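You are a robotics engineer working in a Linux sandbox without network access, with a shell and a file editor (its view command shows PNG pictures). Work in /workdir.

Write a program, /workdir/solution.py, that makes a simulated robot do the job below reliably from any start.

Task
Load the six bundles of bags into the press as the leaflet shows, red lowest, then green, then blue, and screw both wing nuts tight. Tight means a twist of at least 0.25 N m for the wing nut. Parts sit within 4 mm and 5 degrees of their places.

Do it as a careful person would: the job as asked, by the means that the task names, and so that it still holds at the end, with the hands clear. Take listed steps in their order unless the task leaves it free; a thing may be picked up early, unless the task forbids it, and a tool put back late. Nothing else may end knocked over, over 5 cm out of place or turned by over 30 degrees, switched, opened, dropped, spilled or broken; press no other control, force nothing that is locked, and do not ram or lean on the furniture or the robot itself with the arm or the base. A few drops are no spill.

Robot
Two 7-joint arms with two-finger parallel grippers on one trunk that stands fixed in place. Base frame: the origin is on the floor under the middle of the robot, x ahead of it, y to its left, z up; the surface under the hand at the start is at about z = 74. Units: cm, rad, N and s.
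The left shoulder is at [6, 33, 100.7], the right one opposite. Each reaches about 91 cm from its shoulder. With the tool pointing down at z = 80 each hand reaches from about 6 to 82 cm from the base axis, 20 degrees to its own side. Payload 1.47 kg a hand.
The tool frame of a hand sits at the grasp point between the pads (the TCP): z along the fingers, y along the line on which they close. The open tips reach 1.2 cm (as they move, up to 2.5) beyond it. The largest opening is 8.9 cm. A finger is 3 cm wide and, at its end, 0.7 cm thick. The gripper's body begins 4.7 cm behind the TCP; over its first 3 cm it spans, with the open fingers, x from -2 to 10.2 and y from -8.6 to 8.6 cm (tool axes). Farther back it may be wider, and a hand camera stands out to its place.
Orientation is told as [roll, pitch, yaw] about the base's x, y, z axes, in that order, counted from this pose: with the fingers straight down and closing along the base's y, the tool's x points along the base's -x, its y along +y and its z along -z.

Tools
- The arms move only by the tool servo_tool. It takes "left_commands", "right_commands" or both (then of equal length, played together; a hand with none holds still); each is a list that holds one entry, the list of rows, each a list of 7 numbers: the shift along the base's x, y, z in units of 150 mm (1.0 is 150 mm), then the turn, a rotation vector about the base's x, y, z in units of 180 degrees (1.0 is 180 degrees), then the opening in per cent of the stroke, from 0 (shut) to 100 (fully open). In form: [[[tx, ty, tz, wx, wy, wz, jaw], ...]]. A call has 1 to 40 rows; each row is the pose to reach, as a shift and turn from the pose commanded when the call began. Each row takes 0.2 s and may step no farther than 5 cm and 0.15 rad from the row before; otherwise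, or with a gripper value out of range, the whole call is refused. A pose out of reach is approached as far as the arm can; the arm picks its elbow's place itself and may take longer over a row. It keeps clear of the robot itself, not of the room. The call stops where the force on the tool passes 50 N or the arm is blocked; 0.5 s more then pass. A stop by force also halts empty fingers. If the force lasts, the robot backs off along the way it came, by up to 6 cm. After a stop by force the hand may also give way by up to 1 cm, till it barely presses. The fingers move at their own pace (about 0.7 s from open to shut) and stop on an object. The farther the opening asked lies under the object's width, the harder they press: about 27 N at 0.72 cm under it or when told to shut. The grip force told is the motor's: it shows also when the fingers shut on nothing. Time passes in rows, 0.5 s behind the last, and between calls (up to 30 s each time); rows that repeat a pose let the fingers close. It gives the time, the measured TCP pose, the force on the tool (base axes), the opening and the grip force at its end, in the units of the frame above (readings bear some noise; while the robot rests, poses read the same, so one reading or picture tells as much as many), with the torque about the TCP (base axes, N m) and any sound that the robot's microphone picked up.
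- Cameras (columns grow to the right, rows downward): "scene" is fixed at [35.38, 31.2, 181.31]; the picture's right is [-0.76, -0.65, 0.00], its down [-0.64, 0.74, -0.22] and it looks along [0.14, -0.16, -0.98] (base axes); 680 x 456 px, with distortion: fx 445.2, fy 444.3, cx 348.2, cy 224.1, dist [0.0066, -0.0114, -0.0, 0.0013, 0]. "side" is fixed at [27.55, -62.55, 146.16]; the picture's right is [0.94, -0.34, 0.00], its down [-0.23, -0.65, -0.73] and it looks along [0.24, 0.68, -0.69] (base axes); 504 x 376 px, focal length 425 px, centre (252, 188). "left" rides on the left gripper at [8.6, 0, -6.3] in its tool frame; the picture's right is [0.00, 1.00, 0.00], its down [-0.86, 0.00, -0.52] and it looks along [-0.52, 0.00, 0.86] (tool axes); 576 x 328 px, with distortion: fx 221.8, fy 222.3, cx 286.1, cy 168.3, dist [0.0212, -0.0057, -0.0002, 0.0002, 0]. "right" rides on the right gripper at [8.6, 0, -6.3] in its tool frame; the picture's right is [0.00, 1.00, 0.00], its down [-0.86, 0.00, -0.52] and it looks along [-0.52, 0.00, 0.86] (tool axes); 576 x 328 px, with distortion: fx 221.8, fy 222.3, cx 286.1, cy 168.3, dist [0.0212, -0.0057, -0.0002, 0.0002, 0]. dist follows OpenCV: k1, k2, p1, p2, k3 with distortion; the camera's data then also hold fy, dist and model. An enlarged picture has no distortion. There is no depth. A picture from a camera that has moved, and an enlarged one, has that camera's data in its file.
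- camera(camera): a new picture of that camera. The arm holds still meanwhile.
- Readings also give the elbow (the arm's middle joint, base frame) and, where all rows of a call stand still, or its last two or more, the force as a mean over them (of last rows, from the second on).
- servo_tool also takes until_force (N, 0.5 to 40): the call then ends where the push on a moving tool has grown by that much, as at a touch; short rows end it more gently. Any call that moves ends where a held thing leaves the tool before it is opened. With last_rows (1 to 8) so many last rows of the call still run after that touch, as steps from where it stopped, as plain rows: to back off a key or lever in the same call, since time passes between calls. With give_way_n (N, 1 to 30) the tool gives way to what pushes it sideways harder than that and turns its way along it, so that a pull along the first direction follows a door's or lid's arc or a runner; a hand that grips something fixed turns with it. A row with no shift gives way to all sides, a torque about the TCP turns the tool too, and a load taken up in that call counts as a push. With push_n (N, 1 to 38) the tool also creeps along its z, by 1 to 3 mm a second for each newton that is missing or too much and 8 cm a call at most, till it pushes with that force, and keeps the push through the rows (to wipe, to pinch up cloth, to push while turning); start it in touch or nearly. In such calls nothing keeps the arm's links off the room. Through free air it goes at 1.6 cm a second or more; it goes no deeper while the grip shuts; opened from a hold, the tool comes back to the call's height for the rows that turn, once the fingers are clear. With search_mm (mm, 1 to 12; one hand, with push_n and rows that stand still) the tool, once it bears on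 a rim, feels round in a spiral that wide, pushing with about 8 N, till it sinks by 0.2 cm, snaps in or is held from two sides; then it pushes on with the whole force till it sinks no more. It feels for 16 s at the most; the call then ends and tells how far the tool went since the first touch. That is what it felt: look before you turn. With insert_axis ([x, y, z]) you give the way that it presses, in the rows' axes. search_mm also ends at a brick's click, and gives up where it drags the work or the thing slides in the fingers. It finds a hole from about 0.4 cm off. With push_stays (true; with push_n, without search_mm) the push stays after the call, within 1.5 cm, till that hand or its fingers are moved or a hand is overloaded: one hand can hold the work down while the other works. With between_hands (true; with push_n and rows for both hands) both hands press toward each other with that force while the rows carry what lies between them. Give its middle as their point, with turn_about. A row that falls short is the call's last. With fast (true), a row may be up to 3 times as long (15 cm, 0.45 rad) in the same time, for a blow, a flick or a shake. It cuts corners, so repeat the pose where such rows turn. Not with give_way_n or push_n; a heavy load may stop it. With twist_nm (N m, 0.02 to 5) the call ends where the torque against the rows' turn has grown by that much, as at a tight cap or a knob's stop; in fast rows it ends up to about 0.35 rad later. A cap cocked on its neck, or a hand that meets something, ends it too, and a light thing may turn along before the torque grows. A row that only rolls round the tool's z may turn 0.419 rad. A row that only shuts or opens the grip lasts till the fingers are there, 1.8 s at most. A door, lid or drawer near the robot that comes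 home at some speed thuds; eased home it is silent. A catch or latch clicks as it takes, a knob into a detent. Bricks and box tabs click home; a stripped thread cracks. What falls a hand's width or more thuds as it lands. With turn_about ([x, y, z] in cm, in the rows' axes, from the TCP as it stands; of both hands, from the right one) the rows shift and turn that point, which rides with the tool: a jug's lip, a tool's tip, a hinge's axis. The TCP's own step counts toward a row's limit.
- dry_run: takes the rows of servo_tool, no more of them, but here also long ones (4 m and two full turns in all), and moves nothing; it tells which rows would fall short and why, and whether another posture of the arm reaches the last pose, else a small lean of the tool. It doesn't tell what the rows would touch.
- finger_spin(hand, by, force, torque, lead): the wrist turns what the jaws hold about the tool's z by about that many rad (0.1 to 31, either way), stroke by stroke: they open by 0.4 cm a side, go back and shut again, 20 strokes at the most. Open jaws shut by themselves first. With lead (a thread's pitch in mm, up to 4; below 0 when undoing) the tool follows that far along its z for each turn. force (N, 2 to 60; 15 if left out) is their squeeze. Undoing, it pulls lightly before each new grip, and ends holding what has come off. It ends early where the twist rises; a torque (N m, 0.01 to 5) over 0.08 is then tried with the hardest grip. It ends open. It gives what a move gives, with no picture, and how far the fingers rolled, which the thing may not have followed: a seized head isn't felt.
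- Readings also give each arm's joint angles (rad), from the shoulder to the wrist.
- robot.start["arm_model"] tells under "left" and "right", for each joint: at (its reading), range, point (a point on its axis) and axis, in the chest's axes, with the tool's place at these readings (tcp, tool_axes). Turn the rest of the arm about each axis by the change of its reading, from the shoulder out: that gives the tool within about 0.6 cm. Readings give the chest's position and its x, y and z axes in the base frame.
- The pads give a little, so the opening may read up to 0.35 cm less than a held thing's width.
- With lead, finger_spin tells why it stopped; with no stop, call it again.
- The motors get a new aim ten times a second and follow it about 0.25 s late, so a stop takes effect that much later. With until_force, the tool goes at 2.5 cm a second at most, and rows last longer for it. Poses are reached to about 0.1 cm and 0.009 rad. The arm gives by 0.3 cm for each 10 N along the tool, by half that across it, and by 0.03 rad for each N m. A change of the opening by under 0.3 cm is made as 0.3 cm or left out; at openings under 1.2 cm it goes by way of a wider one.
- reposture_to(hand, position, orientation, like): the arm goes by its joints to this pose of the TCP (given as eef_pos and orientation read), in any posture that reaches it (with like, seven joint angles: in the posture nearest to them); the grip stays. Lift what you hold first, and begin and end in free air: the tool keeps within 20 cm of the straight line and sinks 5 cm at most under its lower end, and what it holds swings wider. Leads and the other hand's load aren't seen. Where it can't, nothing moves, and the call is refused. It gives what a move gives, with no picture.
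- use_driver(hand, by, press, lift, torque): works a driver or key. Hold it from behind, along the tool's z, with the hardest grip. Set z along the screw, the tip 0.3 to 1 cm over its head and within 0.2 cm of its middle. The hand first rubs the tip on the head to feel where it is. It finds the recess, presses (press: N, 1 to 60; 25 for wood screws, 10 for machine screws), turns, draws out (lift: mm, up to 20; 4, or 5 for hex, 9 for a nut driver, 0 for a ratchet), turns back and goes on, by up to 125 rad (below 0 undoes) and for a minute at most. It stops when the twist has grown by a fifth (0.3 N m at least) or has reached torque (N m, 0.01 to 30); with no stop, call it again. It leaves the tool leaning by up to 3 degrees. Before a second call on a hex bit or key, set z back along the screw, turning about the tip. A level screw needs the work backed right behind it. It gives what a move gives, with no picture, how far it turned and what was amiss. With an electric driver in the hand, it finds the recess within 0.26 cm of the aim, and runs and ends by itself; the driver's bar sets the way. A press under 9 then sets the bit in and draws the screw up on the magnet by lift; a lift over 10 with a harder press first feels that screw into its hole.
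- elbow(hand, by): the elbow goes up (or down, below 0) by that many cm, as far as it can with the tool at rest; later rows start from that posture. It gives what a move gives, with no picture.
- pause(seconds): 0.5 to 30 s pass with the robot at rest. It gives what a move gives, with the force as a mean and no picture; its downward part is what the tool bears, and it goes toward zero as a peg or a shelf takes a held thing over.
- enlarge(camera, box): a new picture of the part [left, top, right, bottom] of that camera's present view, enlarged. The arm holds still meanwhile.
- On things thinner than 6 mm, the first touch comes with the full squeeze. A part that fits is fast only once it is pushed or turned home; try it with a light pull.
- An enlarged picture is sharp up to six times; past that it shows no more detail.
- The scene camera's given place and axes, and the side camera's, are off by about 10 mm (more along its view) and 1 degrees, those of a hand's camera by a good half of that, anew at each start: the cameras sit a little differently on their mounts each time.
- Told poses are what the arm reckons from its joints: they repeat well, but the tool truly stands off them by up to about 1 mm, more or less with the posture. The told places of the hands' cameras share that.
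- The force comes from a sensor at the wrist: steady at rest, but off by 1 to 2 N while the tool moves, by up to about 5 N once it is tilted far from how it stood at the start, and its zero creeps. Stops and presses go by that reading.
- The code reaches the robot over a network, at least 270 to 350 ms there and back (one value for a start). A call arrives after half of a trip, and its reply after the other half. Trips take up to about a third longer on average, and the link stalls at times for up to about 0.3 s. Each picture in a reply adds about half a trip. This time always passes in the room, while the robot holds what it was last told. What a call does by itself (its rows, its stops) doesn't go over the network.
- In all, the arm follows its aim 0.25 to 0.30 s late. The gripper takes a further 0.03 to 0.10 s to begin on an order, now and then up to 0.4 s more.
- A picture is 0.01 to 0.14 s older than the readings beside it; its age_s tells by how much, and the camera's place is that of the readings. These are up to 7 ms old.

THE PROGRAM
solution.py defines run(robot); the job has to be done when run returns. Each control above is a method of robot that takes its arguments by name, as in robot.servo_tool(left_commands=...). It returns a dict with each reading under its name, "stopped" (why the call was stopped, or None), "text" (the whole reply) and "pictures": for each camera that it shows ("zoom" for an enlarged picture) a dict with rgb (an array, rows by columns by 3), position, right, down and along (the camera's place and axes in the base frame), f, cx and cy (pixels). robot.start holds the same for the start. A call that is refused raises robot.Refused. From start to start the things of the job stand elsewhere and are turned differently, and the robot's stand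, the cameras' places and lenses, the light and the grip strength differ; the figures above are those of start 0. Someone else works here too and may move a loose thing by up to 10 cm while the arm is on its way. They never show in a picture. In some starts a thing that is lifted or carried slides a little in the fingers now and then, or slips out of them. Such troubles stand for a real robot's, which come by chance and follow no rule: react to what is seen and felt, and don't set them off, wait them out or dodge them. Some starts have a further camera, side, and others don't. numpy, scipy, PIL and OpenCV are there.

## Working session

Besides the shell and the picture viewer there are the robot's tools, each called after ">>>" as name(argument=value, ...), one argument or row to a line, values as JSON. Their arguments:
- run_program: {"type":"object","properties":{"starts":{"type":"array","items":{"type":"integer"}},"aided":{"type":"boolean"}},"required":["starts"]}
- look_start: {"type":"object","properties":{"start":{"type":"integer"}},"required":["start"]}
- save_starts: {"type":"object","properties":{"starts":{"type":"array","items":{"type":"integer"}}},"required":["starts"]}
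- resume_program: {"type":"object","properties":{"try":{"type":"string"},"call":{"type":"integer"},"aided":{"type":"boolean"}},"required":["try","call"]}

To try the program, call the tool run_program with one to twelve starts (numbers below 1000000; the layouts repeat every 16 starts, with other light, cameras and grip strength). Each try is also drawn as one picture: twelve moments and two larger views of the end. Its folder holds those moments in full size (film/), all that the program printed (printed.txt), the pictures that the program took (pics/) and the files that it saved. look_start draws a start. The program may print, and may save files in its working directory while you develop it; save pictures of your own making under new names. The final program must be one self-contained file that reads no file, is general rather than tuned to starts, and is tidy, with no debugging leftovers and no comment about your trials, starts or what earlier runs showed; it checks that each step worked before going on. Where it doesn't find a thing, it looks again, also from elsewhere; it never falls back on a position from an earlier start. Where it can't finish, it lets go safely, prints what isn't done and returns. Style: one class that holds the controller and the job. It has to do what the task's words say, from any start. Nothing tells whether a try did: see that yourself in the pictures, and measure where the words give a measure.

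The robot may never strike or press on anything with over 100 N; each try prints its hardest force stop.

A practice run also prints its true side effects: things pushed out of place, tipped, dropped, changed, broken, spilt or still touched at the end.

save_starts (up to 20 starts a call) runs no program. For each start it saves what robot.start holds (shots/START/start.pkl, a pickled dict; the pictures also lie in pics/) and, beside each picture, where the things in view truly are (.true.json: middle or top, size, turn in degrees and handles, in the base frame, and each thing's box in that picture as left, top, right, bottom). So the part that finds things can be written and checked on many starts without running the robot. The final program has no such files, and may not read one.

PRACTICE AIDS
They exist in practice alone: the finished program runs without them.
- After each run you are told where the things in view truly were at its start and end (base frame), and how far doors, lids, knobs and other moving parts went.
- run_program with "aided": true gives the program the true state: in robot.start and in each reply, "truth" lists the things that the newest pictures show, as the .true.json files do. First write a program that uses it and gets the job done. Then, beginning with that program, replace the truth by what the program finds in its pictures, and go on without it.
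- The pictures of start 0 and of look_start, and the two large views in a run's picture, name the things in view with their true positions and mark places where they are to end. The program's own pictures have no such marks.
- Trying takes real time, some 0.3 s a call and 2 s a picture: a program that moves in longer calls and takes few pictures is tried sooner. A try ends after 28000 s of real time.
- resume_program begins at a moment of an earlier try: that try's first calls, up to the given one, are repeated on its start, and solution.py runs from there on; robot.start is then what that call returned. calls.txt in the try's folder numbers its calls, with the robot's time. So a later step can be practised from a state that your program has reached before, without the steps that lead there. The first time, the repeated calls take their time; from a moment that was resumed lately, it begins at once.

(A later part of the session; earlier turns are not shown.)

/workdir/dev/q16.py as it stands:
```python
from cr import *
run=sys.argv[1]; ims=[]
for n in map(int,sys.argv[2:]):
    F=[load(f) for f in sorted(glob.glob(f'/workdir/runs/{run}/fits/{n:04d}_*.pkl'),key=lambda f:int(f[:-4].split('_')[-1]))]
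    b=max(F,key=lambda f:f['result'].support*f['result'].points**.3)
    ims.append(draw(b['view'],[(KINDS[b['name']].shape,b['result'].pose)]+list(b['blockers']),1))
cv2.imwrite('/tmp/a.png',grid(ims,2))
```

View /tmp/a.png

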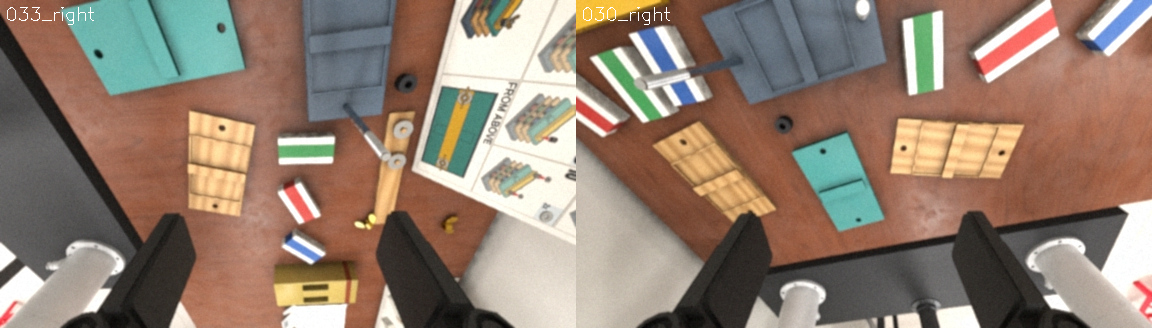

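```bash
cd /workdir/dev; W=150 ./lg 029_start108 380 482 | sed -e 's/T=\[[^]]*\]//' | grep -E "MISHAP|enlarge|push_n|dump" | cut -c1-60 | tr '\n' ';'; echo; W=150 ./lg 029_start108 470 477 | sed -e 's/T=\[[^]]*\]//' | grep -v "^##"; python q16.py 029_start108 398 401 469 484
```

```text
384 enlarge {camera: right, box: [143, 113, 431, 277]};## dump 385 advance washer;389 enlarge {camera: right, box: [145, 120, 433, 284]};392 enlarge {camera: right, box: [144, 149, 432, 313]};398 enlarge {camera: right, box: [145, 149, 433, 313]};400 enlarge {camera: right, box: [143, 148, 431, 312]};406 enlarge {camera: right, box: [145, 131, 433, 295]};## dump 407 advance washer;411 enlarge {camera: right, box: [146, 117, 434, 281]};414 enlarge {camera: right, box: [145, 145, 433, 309]};420 enlarge {camera: right, box: [145, 145, 433, 309]};## dump 426 advance nut;430 enlarge {camera: right, box: [144, 62, 432, 226]};433 enlarge {camera: right, box: [143, 138, 431, 302]};## MISHAP a nut has rolled onto one wing;## dump 436 recover ;440 enlarge {camera: right, box: [143, 63, 431, 227]};443 enlarge {camera: right, box: [143, 140, 431, 304]};455 enlarge {camera: right, box: [143, 139, 431, 303]};457 enlarge {camera: right, box: [143, 138, 431, 302]};463 enlarge {camera: right, box: [142, 79, 430, 243]};## dump 464 advance nut;469 enlarge {camera: right, box: [144, 107, 432, 271]};## dump 480 advance nut;
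470 t=1057.0 r p=[ 71.2 -25.75 84.66] F=[0.8 0.1 0.1]  gap=6.39 g=0.2
471 {until_force: 2.5} t=1061.3 r p=[ 71.18 -25.82 76.68] F=[ 0.9 -0.4 0. ]  gap=6.39 g=0.0
472 t=1062.9 r p=[ 71.35 -25.94 77.13] F=[ 1.2 -1. 4.6]  gap=2.01 g=20.5
473 t=1064.3 r p=[ 71.23 -25.9 77.12] F=[ 2.1 -0.5 2.6]  gap=2.01 g=21.2
474 {until_force: 6} t=1066.4 r p=[ 69.02 -24.77 77.09] F=[ 1.3 -1.5 3. ]  gap=2.01 g=20.6
475 t=1068.0 r p=[ 68.9 -24.7 76.92] F=[ 0.1 0.2 -0.2]  gap=6.39 g=0.1
476 t=1070.4 r p=[ 68.87 -24.79 84.96] F=[ 0.6 -0.1 -0.1]  gap=6.39 g=0.0
477 t=1072.9 r p=[ 71.1 -25.11 104.05] F=[ 0.5 -0.1 -0.2]  gap=6.39 g=0.1Traceback (most recent call last):
  File "/workdir/dev/q16.py", line 5, in <module>
    b=max(F,key=lambda f:f['result'].support*f['result'].points**.3)
ValueError: max() iterable argument is empty
```

View /tmp/a.png

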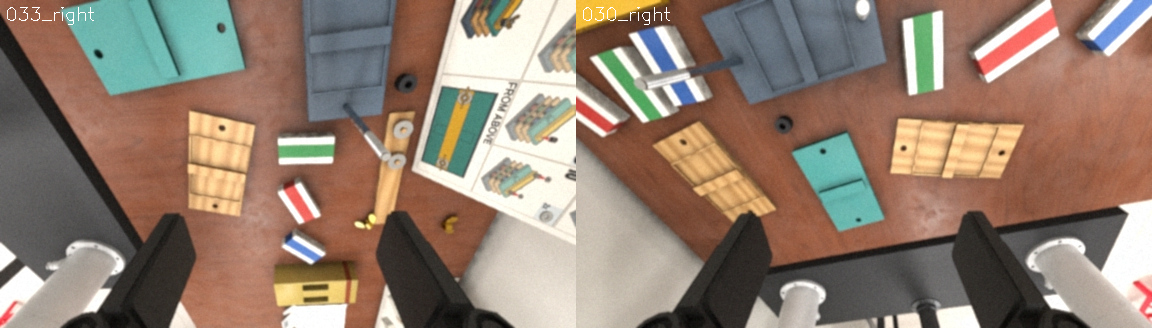

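```bash
cd /workdir; wc -l src/*.py; ls; ls dev; cat dev/build.sh
```

```text
   279 src/a_geom.py
   191 src/b_parts.py
   101 src/c_arm.py
   228 src/d_see.py
   510 src/e_base.py
   239 src/f_plan.py
   262 src/g_carry.py
   102 src/h_nuts.py
   122 src/i_job.py
  2034 total
dev
pics
runs
shots
solution.py
src
start0
D2.npy
D_004_start0.npy
D_005_start2.npy
a1.py
a2.py
ba1.py
ba2.py
ba3.py
base.py
build.sh
c1.py
c2.py
c3.py
c4.py
c5.py
cr.py
cs.py
d2.py
d3.py
dev_common.py
dims.py
e1.py
e2.py
e3.py
e4.py
e5.py
ed.py
f1.py
f2.py
f3.py
f4.py
fake.py
g1.py
g2.py
h.py
k1.py
kin0.py
lg
lib0.py
mc1.py
mont.py
n1.py
n2.py
n3.py
names.py
p1.py
p10.py
p11.py
p2.py
p3.py
p4.py
p5.py
p6.py
p7.py
p8.py
p9.py
q1.py
q10.py
q11.py
q12.py
q13.py
q14.py
q15.py
q16.py
q2.py
q3.py
q4.py
q5.py
q6.py
q7.py
q8.py
q9.py
r1.py
rt.py
s1.py
s10.py
s11.py
s12.py
s2.py
s3.py
s4.py
s5.py
s6.py
s7.py
s8.py
s9.py
st1.py
st2.py
t1.py
t2.py
t3.py
util.py
vf.py
vis0.py
vw.py
w1.py
x.npy
x1.py
#!/bin/bash
# build.sh [extra dev files...]: concatenates src/*.py (+ extras) into solution.py and /tmp/lib/sol.py
cd /workdir; mkdir -p /tmp/lib; cat src/*.py > /tmp/lib/sol.py; cat src/*.py "$@" > solution.py; python -m py_compile solution.py && rm -rf __pycache__ && wc -l solution.py
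```

```bash
cd /workdir; cat src/g_carry.py
```

```text
    # ------------------------------------------------------------ picking up and putting down

    def feel(self, arm, goal, pace=0.5):
        """Go toward the goal till the hand is there or bears on something. Gives how far above it the hand ends."""
        self.move(arm, goal, pace, until_force=2.5)
        self.check_hold(arm)
        return self.pose(arm)[2, 3] - goal[2, 3]

    def holds(self, arm):
        return arm.load is not None and self.gap(arm) > arm.hold.width - 0.6 and self.state[f"{arm.side}_grip_force"] > 1.0

    def check_hold(self, arm):
        if arm.load and not self.holds(arm):
            raise Mishap(f"the {arm.load.name} is not in the fingers")

    def look_at(self, arm, part):
        shape = KINDS[part.name].shape
        pose = self.pose(arm) @ arm.grip if arm.load is part else part.pose
        return self.look(arm, apply(pose, shape.middle), 2) if shape.radius < 4 else self.look(arm)

    def measure_resting(self, arm, part):
        """Measure a loose part afresh, unless the fingers hide it. Gives its change of pose."""
        view = self.look_at(arm, part)
        seen = self.resting(part.name, part.pose, [view], self.things(part))
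        if not seen:
            return np.eye(4)
        if seen.support < 0.68:
            self.parts.remove(part)
            self.take_stock(part.name, [view])
            self.mirages.append(part)
            raise Mishap(f"the {part.name} is not as it was")
        change, part.pose = seen.pose @ inverse(part.pose), seen.pose
        if part.name == "nut":
            change = turned(change, -turn_of(change[:3, :3]) * (1, 1, 0), apply(seen.pose, KINDS["nut"].shape.middle))
        if change[2, 2] < np.cos(9 * DEG):
            raise Mishap(f"the {part.name} has tilted")
        return change

    def measure_grip(self, arm, view, doubt):
        """See how the load sits in the fingers. A nut that is held by its wings may have rolled."""
        hand, shape = self.pose(arm), KINDS[arm.load.name].shape
        spread = np.array([0.5, 0.1, 0.4, DEG, 6 * DEG, DEG])
        rolls = (0, -WING_DOWN, WING_DOWN) if arm.load.name == "nut" and lies(arm.load.pose) else (0,)
        for wider in (1, np.array([3, 1, 3, 1, 3, 1])):
            seen = max((fit([view], shape, hand @ shifted(arm.grip, arm.bias) @ flat(0, 0, 0, roll), doubt * spread * wider, hand[:3, :3])
                        for roll in rolls), key=lambda each: each.support)
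            if seen.support > 0.6:
                arm.grip = shifted(inverse(hand) @ seen.pose, -arm.bias)
                return
        arm.load.misses += 1
        raise Mishap(f"the {arm.load.name} can't be made out in the fingers")

    def allow_for_squeeze(self, arm):
        """A squeezed part looks smaller and so farther off: learn by how much, while its height is still known."""
        hand, middle = self.pose(arm), KINDS[arm.load.name].shape.middle
        self.measure_grip(arm, self.look_at(arm, arm.load), 0.5)
        sight = apply(arm.grip, middle) - arm.mount[:3, 3]
        error = (apply(hand @ arm.grip, middle) - apply(arm.load.pose, middle))[2]
        arm.bias = sight * np.clip(error / min(hand[2, :3] @ sight, -3), -0.03, 0.06)
        arm.grip = shifted(arm.grip, -arm.bias)

    def measure_bed(self, arm, view, place):
        """Where the bed is for this arm: by the rods, or else by the tray that the place lies in, which has some play."""
        base = self.bed if place.threaded else next(part for part in self.stack[::-1] if "bundle" not in part.name)
        blockers = self.things(base) + [(KINDS[arm.load.name].shape, self.pose(arm) @ arm.grip)]
        shape, spread = KINDS[base.name].shape, [0.24, 0.24, 0.12, 0.2 * DEG, 0.2 * DEG, 0.9 * DEG]
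        if place.threaded:
            shape, spread = ROD_ENDS, [0.2, 0.2, 0.02, 0.02 * DEG, 0.02 * DEG, 0.4 * DEG]
        for wider in (1, 3):
            seen = fit([view], shape, arm.bed @ base.seat, np.multiply(spread, (wider, wider, 1, 1, 1, wider)), blockers=blockers)
            near = apart(seen.pose, arm.bed @ base.seat, shape) < 0.6
            if seen.points > (50 if near else 300) and seen.support > (0.48 if near else 0.8):
                if base is self.bed:
                    arm.bed = seen.pose
                return seen.pose @ inverse(base.seat)
        return arm.bed

    def descend(self, arm, way, opening):
        """Take the empty hand along a way till it hovers over the goal."""
        self.park(self.other(arm))
        self.set_opening(arm, opening)
        self.travel(arm, way.path[0])
        arm.way = way
        self.move(arm, shifted(way.goal, UP * way.rise))

    def approach(self, arm, part, way, opening):
        """Hover over a resting part and measure it afresh. Gives the way's goal, put right for that."""
        self.descend(arm, way, opening)
        goal = self.measure_resting(arm, part) @ way.goal
        self.move(arm, shifted(goal, UP * way.rise))
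        return goal

    def withdraw(self, arm):
        """Go straight up, and back to where the arm's way began."""
        if arm.way:
            height = arm.way.goal[2, 3] + arm.way.rise - self.pose(arm)[2, 3]
            if height > 0.5:
                self.lift(arm, height, pace=1.5)
            self.move(arm, arm.way.high)
            arm.way = None

    def pick(self, plan):
        arm, part = plan.arm, plan.part
        goal = self.approach(arm, part, plan.pick, plan.hold.width + 1.2)
        left, before = self.feel(arm, goal), part.pose
        self.measure_resting(arm, part)
        if left > 0.3 or apart(before, part.pose, KINDS[part.name].shape) > 0.9:
            raise Mishap(f"the fingers don't fit around the {part.name}")
        if wing_down(part.name, part.pose) and plan.hold is not hold_for(part.name, part.pose):
            raise Mishap("a nut has rolled onto one wing")
        self.mirages = []
        arm.load, arm.hold, arm.grip, arm.bias = part, plan.hold, inverse(self.pose(arm)) @ part.pose, np.zeros(3)
        self.set_opening(arm, plan.hold.width - plan.hold.squeeze)
        self.check_hold(arm)
        if part.name == "buffer":
            self.allow_for_squeeze(arm)
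        self.lift(arm, 3, pace=0.7)
        self.withdraw(arm)
        self.check_hold(arm)

    def see_load(self, plan, doubt):
        """Check that the load sits in the fingers as planned. Gives the view."""
        view = self.look_at(plan.arm, plan.part)
        self.measure_grip(plan.arm, view, doubt)
        if apart(plan.arm.grip, plan.grip, KINDS[plan.part.name].shape) > 0.9:
            raise Mishap(f"the {plan.part.name} has shifted in the fingers")
        return view

    def wrench(self, arm):
        """The force on the hand and, in N cm, the torque about the upright through the bed's middle."""
        force, torque = (np.array(self.state[f"{arm.side}_ft_{which}"]) for which in ("force", "torque"))
        return np.r_[force, 100 * torque[2] + np.cross((self.pose(arm) - arm.bed)[:3, 3], force)[2]]

    def eased(self, arm, aim, unloaded):
        """The aim for a plate on the rods, moved away from where they press on the sides of its holes."""
        *force, torque = self.wrench(arm) - unloaded
        along, across, _ = force @ arm.bed[:3, :3]
        pushes = np.array([along, (across + torque / ROD) / 2, (across - torque / ROD) / 2])
        along, one, two = 0.1 * np.tanh(pushes / 0.7) + pushes / 70
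        say("ease", pushes.round(1))
        return shifted(turned(aim, UP * (one - two) / (2 * ROD), arm.bed[:3, 3]), arm.bed[:3, :2] @ (along, (one + two) / 2))

    def sink(self, arm, aim, beyond, ledges):
        """Go down till the load bears on something, slowly near the ledges. Gives how far above the aim it ends."""
        start = self.pose(arm)
        heights = [start[2, 3] - aim[2, 3]] * 2
        while heights[-1] > -beyond:
            ahead = [heights[-1] - ledge - 0.4 for ledge in (*ledges, 0) if heights[-1] > ledge - 0.6 or ledge == 0]
            heights.append(max(-beyond, heights[-1] - np.clip(min(ahead), 0.12, 3)))
        twist = turn_of(aim[:3, :3] @ start[:3, :3].T)
        self.play(arm, [((aim - start)[:3, 3] + UP * height, twist, arm.opening) for height in heights[1:]], until_force=2.5)
        self.check_hold(arm)
        return self.pose(arm)[2, 3] - aim[2, 3]

    def lower(self, arm, goal, place):
        """Lower the load to its place. Where it catches, lift it a little and try again a hair aside."""
        ledges = [top - place.release[2, 3] for top in (ROD_TOP, SHOULDER) if top > place.release[2, 3]] if place.threaded else []
        slack, beyond = (0.4, 0.1) if place.threaded else (0.12, 0.6) if place.seat is not None else (0.5 + arm.load.misses, 0.8)
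        headway = 0.1 if arm.load.name in LET_GO else 0.8
        aim, centre, caught, tries, unloaded = goal, goal, np.inf, 0, self.wrench(arm)
        while (height := self.sink(arm, aim, beyond, ledges)) > slack + min(0.15, 0.04 * tries):
            say("height", round(height, 2))
            if height < caught - headway:
                centre, caught, tries = aim, height, 0
            tries += 1
            if tries > 12:
                arm.load.misses += 1
                raise Mishap(f"the {arm.load.name} does not go down to its place")
            on_rods = len(ledges) == 2 and height < ledges[0] - 1.5
            aim = shifted(centre, (0.14 if on_rods else 0.095 * np.sqrt(tries)) * heading(2.4 * tries))
            self.move(arm, shifted(aim, UP * (height + 0.55)), pace=0.3)
            if on_rods and np.abs((self.wrench(arm) - unloaded) / (1, 1, np.inf, ROD)).max() > 0.7:
                aim = centre = self.eased(arm, aim, unloaded)
        say("height", round(height, 2))

    def deliver(self, plan):
        arm, part, way, place = plan.arm, plan.part, plan.put, plan.place
        self.park(self.other(arm))
        self.travel(arm, way.path[0])
        self.check_hold(arm)
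        if part.misses < 2:
            self.see_load(plan, 1.0)
        arm.way, goal = way, place.pose @ inverse(arm.grip)
        self.move(arm, shifted(goal, UP * way.rise + way.aside))
        if place.seat is not None:
            bed = self.measure_bed(arm, self.see_load(plan, 0.6), place)
            goal = bed @ place.release @ inverse(arm.grip)
            self.move(arm, shifted(goal, UP * way.rise), pace=2)
        self.lower(arm, goal, place)
        part.pose, part.misses, arm.load = place.pose, 0, None
        self.set_opening(arm, arm.hold.width + 0.6)
        self.lift(arm, 2, pace=0.7)
        self.lift(arm, way.rise - 2, pace=2)
        if place.seat is not None:
            self.check_seat(arm, part, place, bed)
        self.withdraw(arm)

    def check_seat(self, arm, part, place, bed):
        """Count the part as loaded if it is seen in its seat. The beam may rock, and the rings with it."""
        shape, rocking = KINDS[part.name].shape, part.name in LET_GO
        seat = bed @ (place.release if part.name == "nut" else place.seat)
        spread = [0.2, 0.2, 0.4 if rocking else 0.15, 1.5 * DEG, 1.5 * DEG, (0.01 if is_round(part.name) else 8 if rocking else 2) * DEG]
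        for attempt in range(3):
            if attempt:
                self.withdraw(arm)
                self.face(arm, seat[:3, 3], 22, variety=attempt)
            view = self.look(arm, apply(seat, shape.middle), 2 + attempt) if rocking else self.look(arm)
            seen = fit([view], shape, seat, spread, blockers=self.things(part))
            if seen.support > 0.55 and seen.points > 40:
                break
        else:
            self.parts.remove(part)
            raise Mishap(f"the {part.name} can't be made out in its seat")
        offset = apply(seen.pose, shape.middle) - apply(seat, shape.middle)
        change = turn_of(seen.pose[:3, :3] @ seat[:3, :3].T)
        askew = np.linalg.norm(change[:2] if rocking else change)
        say("seat", part.name, round(seen.support, 2), seen.points, offset.round(2), round(askew / DEG, 1))
        limits = (0.45, 1.1, 12 * DEG) if rocking else (0.4, 0.6, 7 * DEG) if place.threaded else (0.28, 0.15, 2.2 * DEG)
        part.pose = self.bed.pose @ inverse(bed) @ seen.pose
        if (np.array([np.hypot(*offset[:2]), offset[2], askew]) > limits).any():
            raise Mishap(f"the {part.name} is not in its seat")
        part.seat = place.seat
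        self.stack.append(part)

    def carry(self, plan):
        if plan.arm.load is None:
            self.pick(plan)
        self.deliver(plan)

    def slide(self, plan):
        """Drag or push a part, and see where it has got to."""
        arm, part, middle = plan.arm, plan.part, KINDS[plan.part.name].shape.middle
        goal = self.approach(arm, part, plan.down, plan.opening)
        if plan.manner == "press":
            if 0.2 < self.feel(arm, shifted(goal, -UP * 0.8)) < 1.4:
                self.move(arm, shifted(self.pose(arm), plan.shift), pace=0.5, push_n=4, insert_axis=[0, 0, -1])
        elif self.feel(arm, goal) < 0.5:
            if plan.manner == "pinch":
                self.set_opening(arm, 0.6)
                self.lift(arm, 0.25)
            self.move(arm, shifted(self.pose(arm), plan.shift), pace=0.5, until_force=6)
            self.set_opening(arm, plan.opening)
        self.withdraw(arm)
        self.parts.remove(part)
        before = apply(part.pose, middle)
        self.search(before + plan.shift)
        if any(np.linalg.norm(apply(other.pose, middle) - before) < 0.3 * np.linalg.norm(plan.shift) for other in self.loose(part.name)):
            raise Mishap(f"the {part.name} did not slide along")

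    def recover(self):
        """After a mishap: get the hands clear, and find out what is held and where the loose parts now are."""
        self.state = self.robot.pause(seconds=1.0)
        arm = max(self.arms, key=lambda arm: (arm.way is not None, arm.load is not None, self.pose(arm)[0, 3]))
        near = self.pose(arm)[:3, 3]
        if arm.load and not self.holds(arm):
            self.parts.remove(arm.load)
            arm.load = None
            self.set_opening(arm, arm.hold.width + 0.6)
        self.withdraw(arm)
        if not arm.load:
            self.search(near)
```

```bash
cd /workdir; cat src/f_plan.py src/i_job.py
```

```text
    # ------------------------------------------------------------ choosing what to carry, how and where

    def loose(self, name=None):
        return [part for part in self.parts if part.seat is None and part.name != "strip" and name in (None, part.name)]

    def table_places(self, part):
        """A few free places on the table, handy for both arms, where the part may wait."""
        shape, things, places, chosen = KINDS[part.name].shape, self.things(part), [], []
        rest = ON_ITS_SIDE[part.name] @ flat(0, 0, 0, roll_of(part.pose)) if lies(part.pose) else UPRIGHT
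        later = sum(self.things_when_due(part), [])
        handy, along = self.bed.pose[:3, 3] - (14, 0, 0), bearing(self.bed.pose[:3, 0])
        points = level_grid((30, -40), (66, 50), TABLE, 3).reshape(-1, 3)
        for point in points[np.argsort(np.linalg.norm(points - handy, axis=1))]:
            if len(chosen) < 3 and all(np.linalg.norm(point - other) > 11 for other in chosen + [part.pose[:3, 3]]):
                here = []
                for angle in np.arange(8) * np.pi / 4:
                    pose = flat(*point, along + angle) @ rest
                    if pose[0, 2] > -0.3 and self.clearances(shape, pose, things)[1:].min() > 2.2:
                        here.append(Record(pose=pose, seat=None, threaded=False, rise=HOVER,
                                           cost=0.05 * np.linalg.norm(point - handy) + abs(np.sin(angle))))
                if here and self.pick_cost(part.name, here[0].pose, later, EASY) < EASY:
                    chosen.append(point)
                    places += here
        return places

    def asides(self, arm, name, goals):
        """How far beside the rods a load has to hover so that the camera sees their tips past it."""
        cameras = goals[:, :3, :3] @ arm.mount[:3, 3]
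        away = -(cameras + 0.5 * goals[:, :3, 0]) * (1, 1, 0)
        if name not in LET_GO:
            across = self.bed.pose[:3, 1]
            away = np.outer((away - 2 * heading(bearing(self.bed.pose[:3, 3] - arm.chain.points[0]))) @ across, across)
        away /= np.linalg.norm(away, axis=1)[:, None] + 1e-9
        needed = 1.55 * (KINDS[name].shape.size[1] / 2 + 1) + 0.4 * (cameras * away).sum(1)
        return away * np.maximum(needed, 0)[:, None]

    def carrying_options(self, arm, part, places):
        """Every way for this arm to bring the part to one of the places: (least cost, function that works it out)."""
        shape, things = KINDS[part.name].shape, self.things(part)
        if arm.load is part:
            how, grips, bounds = arm.hold, [arm.grip], np.zeros(1)
        else:
            how = hold_for(part.name, part.pose)
            hands, costs = grasps(part.name, part.pose)
            bounds, pick = self.way_finder(arm, hands, HOVER, how.width + 1.2, things)
            grips, bounds = [inverse(hand) @ part.pose for hand in hands], bounds + costs
        pairs = [(number, place, place.pose @ inverse(grips[number]))
                 for number in np.flatnonzero(np.isfinite(bounds)) for place in places]
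        pairs = [pair for pair in pairs if pair[2][2, 2] < 0.1]
        if not pairs:
            return []
        goals = np.array([goal for _, _, goal in pairs])
        put_bounds, put = self.way_finder(arm, goals, places[0].rise, how.width + 0.6, things, shape,
                                          self.asides(arm, part.name, goals) * places[0].threaded)
        poor_sight = 3 * np.maximum(0, goals[:, 2, :3] @ arm.mount[:3, 2] + 0.82) * (places[0].seat is not None)

        def work_out(pair):
            number, place, _ = pairs[pair]
            plan = Record(arm=arm, part=part, hold=how, grip=grips[number], place=place, cost=place.cost + poor_sight[pair])
            if arm.load is not part:
                plan.pick = pick(number)
                plan.cost += costs[number] + plan.pick.cost
            if plan.cost < np.inf:
                plan.put = put(pair, plan.grip)
                plan.cost += plan.put.cost
            return plan

        return [(bounds[number] + place.cost + poor_sight[pair] + put_bounds[pair], partial(work_out, pair))
                for pair, (number, place, _) in enumerate(pairs)]

    def best_plan(self, parts, places):
        """The best way to bring one of the parts to one of the places; None if there is none."""
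        options = []
        for part, arm in product(parts, self.arms):
            strays = [(KINDS[other.name].shape, other.pose) for other in self.loose() if other is not part]
            free = [place for place in places if self.clearances(KINDS[part.name].shape, place.pose, strays)[2:].min(initial=9) > 0]
            if all(each.load is None for each in self.arms) or arm.load is part:
                options += self.carrying_options(arm, part, free)
        return self.cheapest(options)

    def pick_cost(self, name, pose, things, limit=np.inf):
        """How hard it would be to pick a part at this pose from among these things; it stops at an easy way."""
        how, best = hold_for(name, pose), np.inf
        hands, _ = grasps(name, pose)
        for arm in sorted(self.arms, key=lambda arm: np.linalg.norm(arm.chain.points[0] - pose[:3, 3])):
            bounds, way = self.way_finder(arm, hands, HOVER, how.width + 1.2, things)
            for number in np.argsort(bounds):
                if bounds[number] < min(best, limit):
                    best = min(best, way(number).cost)
                if best < EASY:
                    return best
        return best

    def things_when_due(self, part):
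        """What will stand about when the part is due: the things beside the press, and the stack so far."""
        names = [layer.name for layer in LAYERS]
        due = len(names) - 1 - names[::-1].index(part.name)
        gone = [other for other in self.loose() if other.name not in names[due:]]
        stack = [(KINDS[layer.name].shape, self.bed.pose @ seat) for layer in LAYERS[:due] for seat in layer.seats]
        return self.things(part, *gone, *self.stack[1:]), stack

    def slides(self, part):
        """Shifts along the table after which the part can be picked up, or slid on to where it can.

        Each comes with the loose parts that are in its way.
        """
        shape, others = KINDS[part.name].shape, [other for other in self.loose() if other is not part]
        fixed = self.things(part, *others)
        home, found = bearing(self.bed.pose[:3, 3] * (0, 1, 0) - part.pose[:3, 3]), []

        def room(things, legs, first):
            corners = np.cumsum([np.zeros(3), *legs], 0)
            steps = np.concatenate([np.linspace(a, b, int(np.linalg.norm(b - a)) + 1) for a, b in zip(corners, corners[1:])])
            rooms = [self.clearances(shape, shifted(part.pose, step), things)[first:].min(initial=9) for step in steps]
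            return min(rooms) - min(0.6, rooms[0] - 0.1), rooms[-1]

        ways = [[length * heading(home + angle * DEG)]
                for length, angle in [(0, 0), *product((2.5, 5, 8, 12, 16), range(-100, 101, 25))]]
        ways += [[aside * heading(angle * DEG), length * heading(np.pi)]
                 for aside, angle, length in product((4, 8, 12, 16, 20), (-120, -90, -70, 70, 90, 120), (10, 16))]
        for legs in ways:
            if room(fixed, legs, 1)[0] > 0:
                rooms = [room([(KINDS[other.name].shape, other.pose)], legs, 2) for other in others]
                blockers = [other for other, (under_way, at_end) in zip(others, rooms) if under_way < 0 or at_end < 1.2]
                cost = np.linalg.norm(legs, axis=1).sum() + 10 * len(legs) + 15 * len(blockers) + 3 * max(0, legs[0][0])
                if blockers or legs[0].any():
                    found += [(cost, legs, blockers, 12 * DEG, EASY), (cost + 25, legs, blockers, 0, 2 * EASY)]
        for _, legs, blockers, twist, limit in sorted(found, key=lambda each: each[0]):
            end, things = shifted(part.pose, sum(legs)), self.things(part, *blockers)
            twists = {0, -twist, twist} if legs[0].any() and not is_round(part.name, lies(end)) else {0}
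            if all(self.pick_cost(part.name, turned(end, UP * angle, end[:3, 3]), things, limit) < limit for angle in twists):
                yield legs[0], blockers

    def stroke_options(self, part, hands, costs, shift, opening, manner):
        """The ways in which an arm can come down to one of the hand poses and make this shift from there."""
        things, options = self.things(part), []

        def work_out(arm, way, number):
            down = way(number)
            if down.cost == np.inf:
                return down
            end = shifted(down.goal, shift)
            waypoints = [pose[None] for pose in (down.goal, end, shifted(end, UP * HOVER), down.high)]
            (path,), (cost,) = self.follow(arm, down.path[-1:], waypoints, (6, 3, 5))
            cost += costs[number] + down.cost + max(self.hand_risk(hand, opening, things) for hand in forward(arm.chain, path)[0])
            return Record(arm=arm, part=part, down=down, shift=shift, opening=opening, manner=manner,
                          cost=cost if self.arm_clearance(arm, path, things).min() > 1.2 else np.inf)

        for arm in self.arms:
            bounds, way = self.way_finder(arm, np.array(hands), HOVER, opening, things)
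            options += [(bound, partial(work_out, arm, way, number)) for number, bound in enumerate(bounds + costs)]
        return options

    def dragging_options(self, part, shift):
        """The ways to slide a part under the fingertips or, if it has no flat top, between them."""
        shape, pinch = KINDS[part.name].shape, lies(part.pose) or part.name == "nut"
        point = apply(part.pose, shape.middle)
        point[2] = floor_under(part.name, part.pose) + (0.1 if pinch else shape.size[2])
        opening = 2 * shape.radius + 0.6 if pinch else 2.4 if "bundle" in part.name else 0
        hands, costs = [], []
        for side, lean, short in product(np.arange(16) * np.pi / 8, np.array([-35, -20, 0, 20, 35, 45, 53]) * DEG, (0, 1)):
            ahead = bearing(part.pose[:3, 0]) + side
            if not short or pinch and lean > 0.7:
                hands.append(fingertips_on(point - short * heading(ahead), tool_axes(ahead, lean), min(opening, 2.4)))
                costs.append(1.5 * abs(np.sin(2 * side)) * pinch + 4 * short)
        return self.stroke_options(part, hands, np.array(costs), shift, opening, "pinch" if pinch else "press")

    def pushing_options(self, part, shift, height, cost=0.0):
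        """The ways to push a part with the shut fingers, their tips at this height."""
        shape, way = KINDS[part.name].shape, flat(0, 0, 0, bearing(shift))
        points, middle = apply(inverse(way) @ part.pose, shape.points), apply(inverse(way) @ part.pose, shape.middle)
        back = points[(np.abs(points[:, 1] - middle[1]) < 2.5) & (points[:, 2] > height - 0.5), 0].min(initial=middle[0])
        hands, costs = [], []
        for side, lean, roll in product(np.arange(12) * np.pi / 6, np.array([-35, 0, 25, 45]) * DEG, np.array([-25, 0, 25]) * DEG):
            hand = frame(axes=tool_axes(side, lean) @ turn([roll, 0, 0]))
            tips = apply(hand, gripper(0).fingers.points)
            lowest = tips[:, 2].min()
            tips = tips[tips[:, 2] - lowest < points[:, 2].max() - height + 0.3]
            front = tips[tips[:, 0] > tips[:, 0].max() - 0.4].mean(0)
            hands.append(way @ shifted(hand, (back - 0.6 - tips[:, 0].max(), middle[1] - front[1], height - lowest)))
            costs.append(cost + lean ** 2 + 3 * roll ** 2 + abs(np.sin(2 * side)) + 0.5 * abs(np.cos(side)))
        return self.stroke_options(part, hands, np.array(costs), shift + 0.6 * way[:3, 0], 0, "push")

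    def sliding_plan(self, part, shift):
        """How to slide a part along the table: by dragging it or, where there is no room for that, by pushing."""
        return self.cheapest(self.dragging_options(part, shift)) or self.cheapest(
            self.pushing_options(part, shift * min(1, 6 / np.linalg.norm(shift)), floor_under(part.name, part.pose) + 0.15))

    def toppling_plan(self, part):
        """How to push over a part that is askew, best toward where one of its faces looks and where there is room."""
        shape, things, options = KINDS[part.name].shape, self.things(part), []
        top = apply(part.pose, shape.points)[:, 2].max()
        for angle in np.arange(8) * np.pi / 4:
            shift = np.clip(top - TABLE, 3, 5) * heading(bearing(part.pose[:3, 2]) + angle)
            rooms = [self.clearances(shape, shifted(part.pose, share * shift), things)[1:].min() for share in (0.5, 1)]
            cost = 5 * abs(np.sin(angle)) + 1.5 * np.maximum(0, (0.5, 2.5) - np.array(rooms)).sum()
            options += self.pushing_options(part, shift, max(top - 1, TABLE + 0.15), cost)
        return self.cheapest(options)

    def make_way(self, part, waiting=()):
        """Set the part aside, slide it, or do so with a part that is in its way. Tells whether anything was done."""
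        part.moves += 1
        effort = self.pick_cost(part.name, part.pose, self.things(part))
        plan = self.best_plan([part], self.table_places(part)) if effort < np.inf else None
        for shift, blockers in islice(self.slides(part), 0 if plan and effort < EASY + self.mishaps else 4 if plan else 16):
            if blockers:
                if len(waiting) < 2 and blockers[0] not in waiting and self.make_way(blockers[0], (*waiting, part)):
                    return True
            elif sliding := self.sliding_plan(part, shift):
                self.slide(sliding)
                return True
        if plan:
            self.carry(plan)
        return bool(plan)

    def free_seats(self, layer):
        return [seat for seat in layer.seats if not any(np.allclose(part.seat[:3, 3], seat[:3, 3]) for part in self.stack)]

    def places_in(self, layer):
        """The free seats of a layer, at every turn that fits. `release` is where the hand lets go, in the bed's frame."""
        turns, threaded, places = 18 if layer.name in LET_GO else 2, "bundle" not in layer.name, []
        for seat, number in product(self.free_seats(layer), range(turns)):
            seat = seat @ flat(0, 0, 0, 2 * np.pi * number / turns)
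            release = shifted(seat, UP * (LET_GO.get(layer.name, seat[2, 3]) - seat[2, 3]))
            places.append(Record(pose=self.bed.pose @ release, seat=seat, release=release, threaded=threaded, cost=0.0,
                                 rise=ROD_TOP + 2.5 - release[2, 3] if threaded else HOVER))
        return places

    def bring(self, parts, places):
        """Carry one of the parts to one of the places, or else do something that makes this easier."""
        plan = self.best_plan(parts, places)
        if plan and (plan.cost < 2 * EASY or plan.part.moves > 1):
            return self.carry(plan)
        if not any(self.make_way(part) for part in ([plan.part] if plan else sorted(parts, key=lambda part: part.moves))):
            if not plan:
                self.doubt(parts[0])
                raise Mishap(f"there is no way to fetch a {parts[0].name}")
            self.carry(plan)

    # ------------------------------------------------------------ the job

    def held(self):
        return [arm.load for arm in self.arms if arm.load]

    def set_down(self, part):
        """Put a held part on the table. One that has given trouble is set down by feel and sought afresh."""
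        plan, unsure = self.best_plan([part], self.table_places(part)), part.misses > 1
        if not plan:
            raise Mishap(f"there is no place to put the {part.name}")
        self.deliver(plan)
        if unsure:
            self.parts.remove(part)
            self.search(plan.place.pose[:3, 3])

    def lay_flat(self):
        """Push over a part that has come to rest askew. Tells whether there was none."""
        for part in self.loose():
            if askew(part.name, part.pose) and not self.held():
                plan = self.toppling_plan(part)
                if not plan:
                    self.doubt(part)
                    raise Mishap(f"a {part.name} can't be laid flat")
                self.slide(plan)
                return False
        return True

    def clear_around_press(self):
        """Set aside a part that the growing stack would put out of reach. Tells whether there was none."""
        for part in self.held():
            self.set_down(part)
        for part in self.loose():
            if np.linalg.norm((part.pose - self.bed.pose)[:2, 3]) < 28 and part.moves < 2:
                others, stack = self.things_when_due(part)
                effort = self.pick_cost(part.name, part.pose, others + stack)
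                if effort >= EASY and effort > self.pick_cost(part.name, part.pose, others) + 0.5 and self.make_way(part):
                    return False
        return True

    def advance(self, layer):
        """Take one step toward filling the layer. Tells whether it is full."""
        held, places = self.held(), self.places_in(layer)
        fallen = [part for part in self.loose()
                  if beside(KINDS["bed"].shape, self.bed.pose, apply(part.pose, KINDS[part.name].shape.points), -0.3).any()]
        if held:
            plan = places and held[0].name == layer.name and held[0].misses < 2 and self.best_plan(held, places)
            self.deliver(plan) if plan else self.set_down(held[0])
        elif fallen and not (places and fallen[0].name == layer.name):
            if not self.make_way(fallen[0]):
                self.doubt(fallen[0])
                raise Mishap(f"a {fallen[0].name} can't be taken off the press")
        elif places and not self.loose(layer.name):
            raise Mishap(f"a {layer.name} is missing")
        elif places:
            self.bring(fallen[:1] or self.loose(layer.name), places)
        return not self.free_seats(layer)

    def tighten(self):
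        """Work on the wing nuts by turns, which keeps the beam level. Tells whether both are tight."""
        nuts = [part for part in self.stack if part.name == "nut"]
        nut, other = nuts[::-1] if self.visits % 2 == 0 else nuts
        angle, nut.tight = self.screw(nut)
        self.visits += 1
        say("visit", round(angle, 2), nut.tight)
        return nut.tight and other.tight and angle < 0.7

    def persist(self, step, tries):
        """Repeat a step till it tells that its work is done, getting over mishaps on the way."""
        trouble, self.mishaps = None, 0
        for _ in range(tries):
            if self.state["time_s"] > PATIENCE:
                raise Mishap("it takes too long")
            try:
                if trouble and self.clutter is not None:
                    self.recover()
                trouble = None
                if self.lay_flat() and step():
                    return
            except Mishap as mishap:
                print(f"Trouble: {mishap}.")
                say("MISHAP", mishap)
                trouble, self.mishaps = mishap, self.mishaps + 1
                if self.mishaps > 20:
                    break
        raise trouble or Mishap("nothing that was tried has helped")

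    def leave(self):
        """Put down what is held, and take the hands away from the work."""
        for arm in self.arms:
            with suppress(Mishap):
                self.withdraw(arm)
                if self.holds(arm):
                    self.set_down(arm.load)
            with suppress(Mishap):
                if self.holds(arm):
                    above = self.pose(arm)
                    self.move(arm, shifted(above, UP * (TABLE - above[2, 3])), pace=0.8, until_force=2.5)
                    self.set_opening(arm, arm.hold.width + 0.6)
                    self.move(arm, above)
            arm.load = None
            with suppress(Mishap):
                self.park(arm)

    def run(self):
        steps = [("finding the parts", self.survey, 3), ("making room around the press", self.clear_around_press, 20),
                 *((f"loading the {layer.name} layer", partial(self.advance, layer), 50) for layer in LAYERS),
                 ("tightening the wing nuts", self.tighten, 16)]
        for number, (_, step, tries) in enumerate(steps):
            try:
                self.persist(step, tries)
            except Mishap as mishap:
                if step != self.clear_around_press:
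                    print(f"Giving up, as {mishap}. Not done: {', '.join(name for name, *_ in steps[number:])}.")
                    break
        else:
            print("The press is loaded and both wing nuts are tight.")
        self.leave()


def run(robot):
    PressLoader(robot).run()
```

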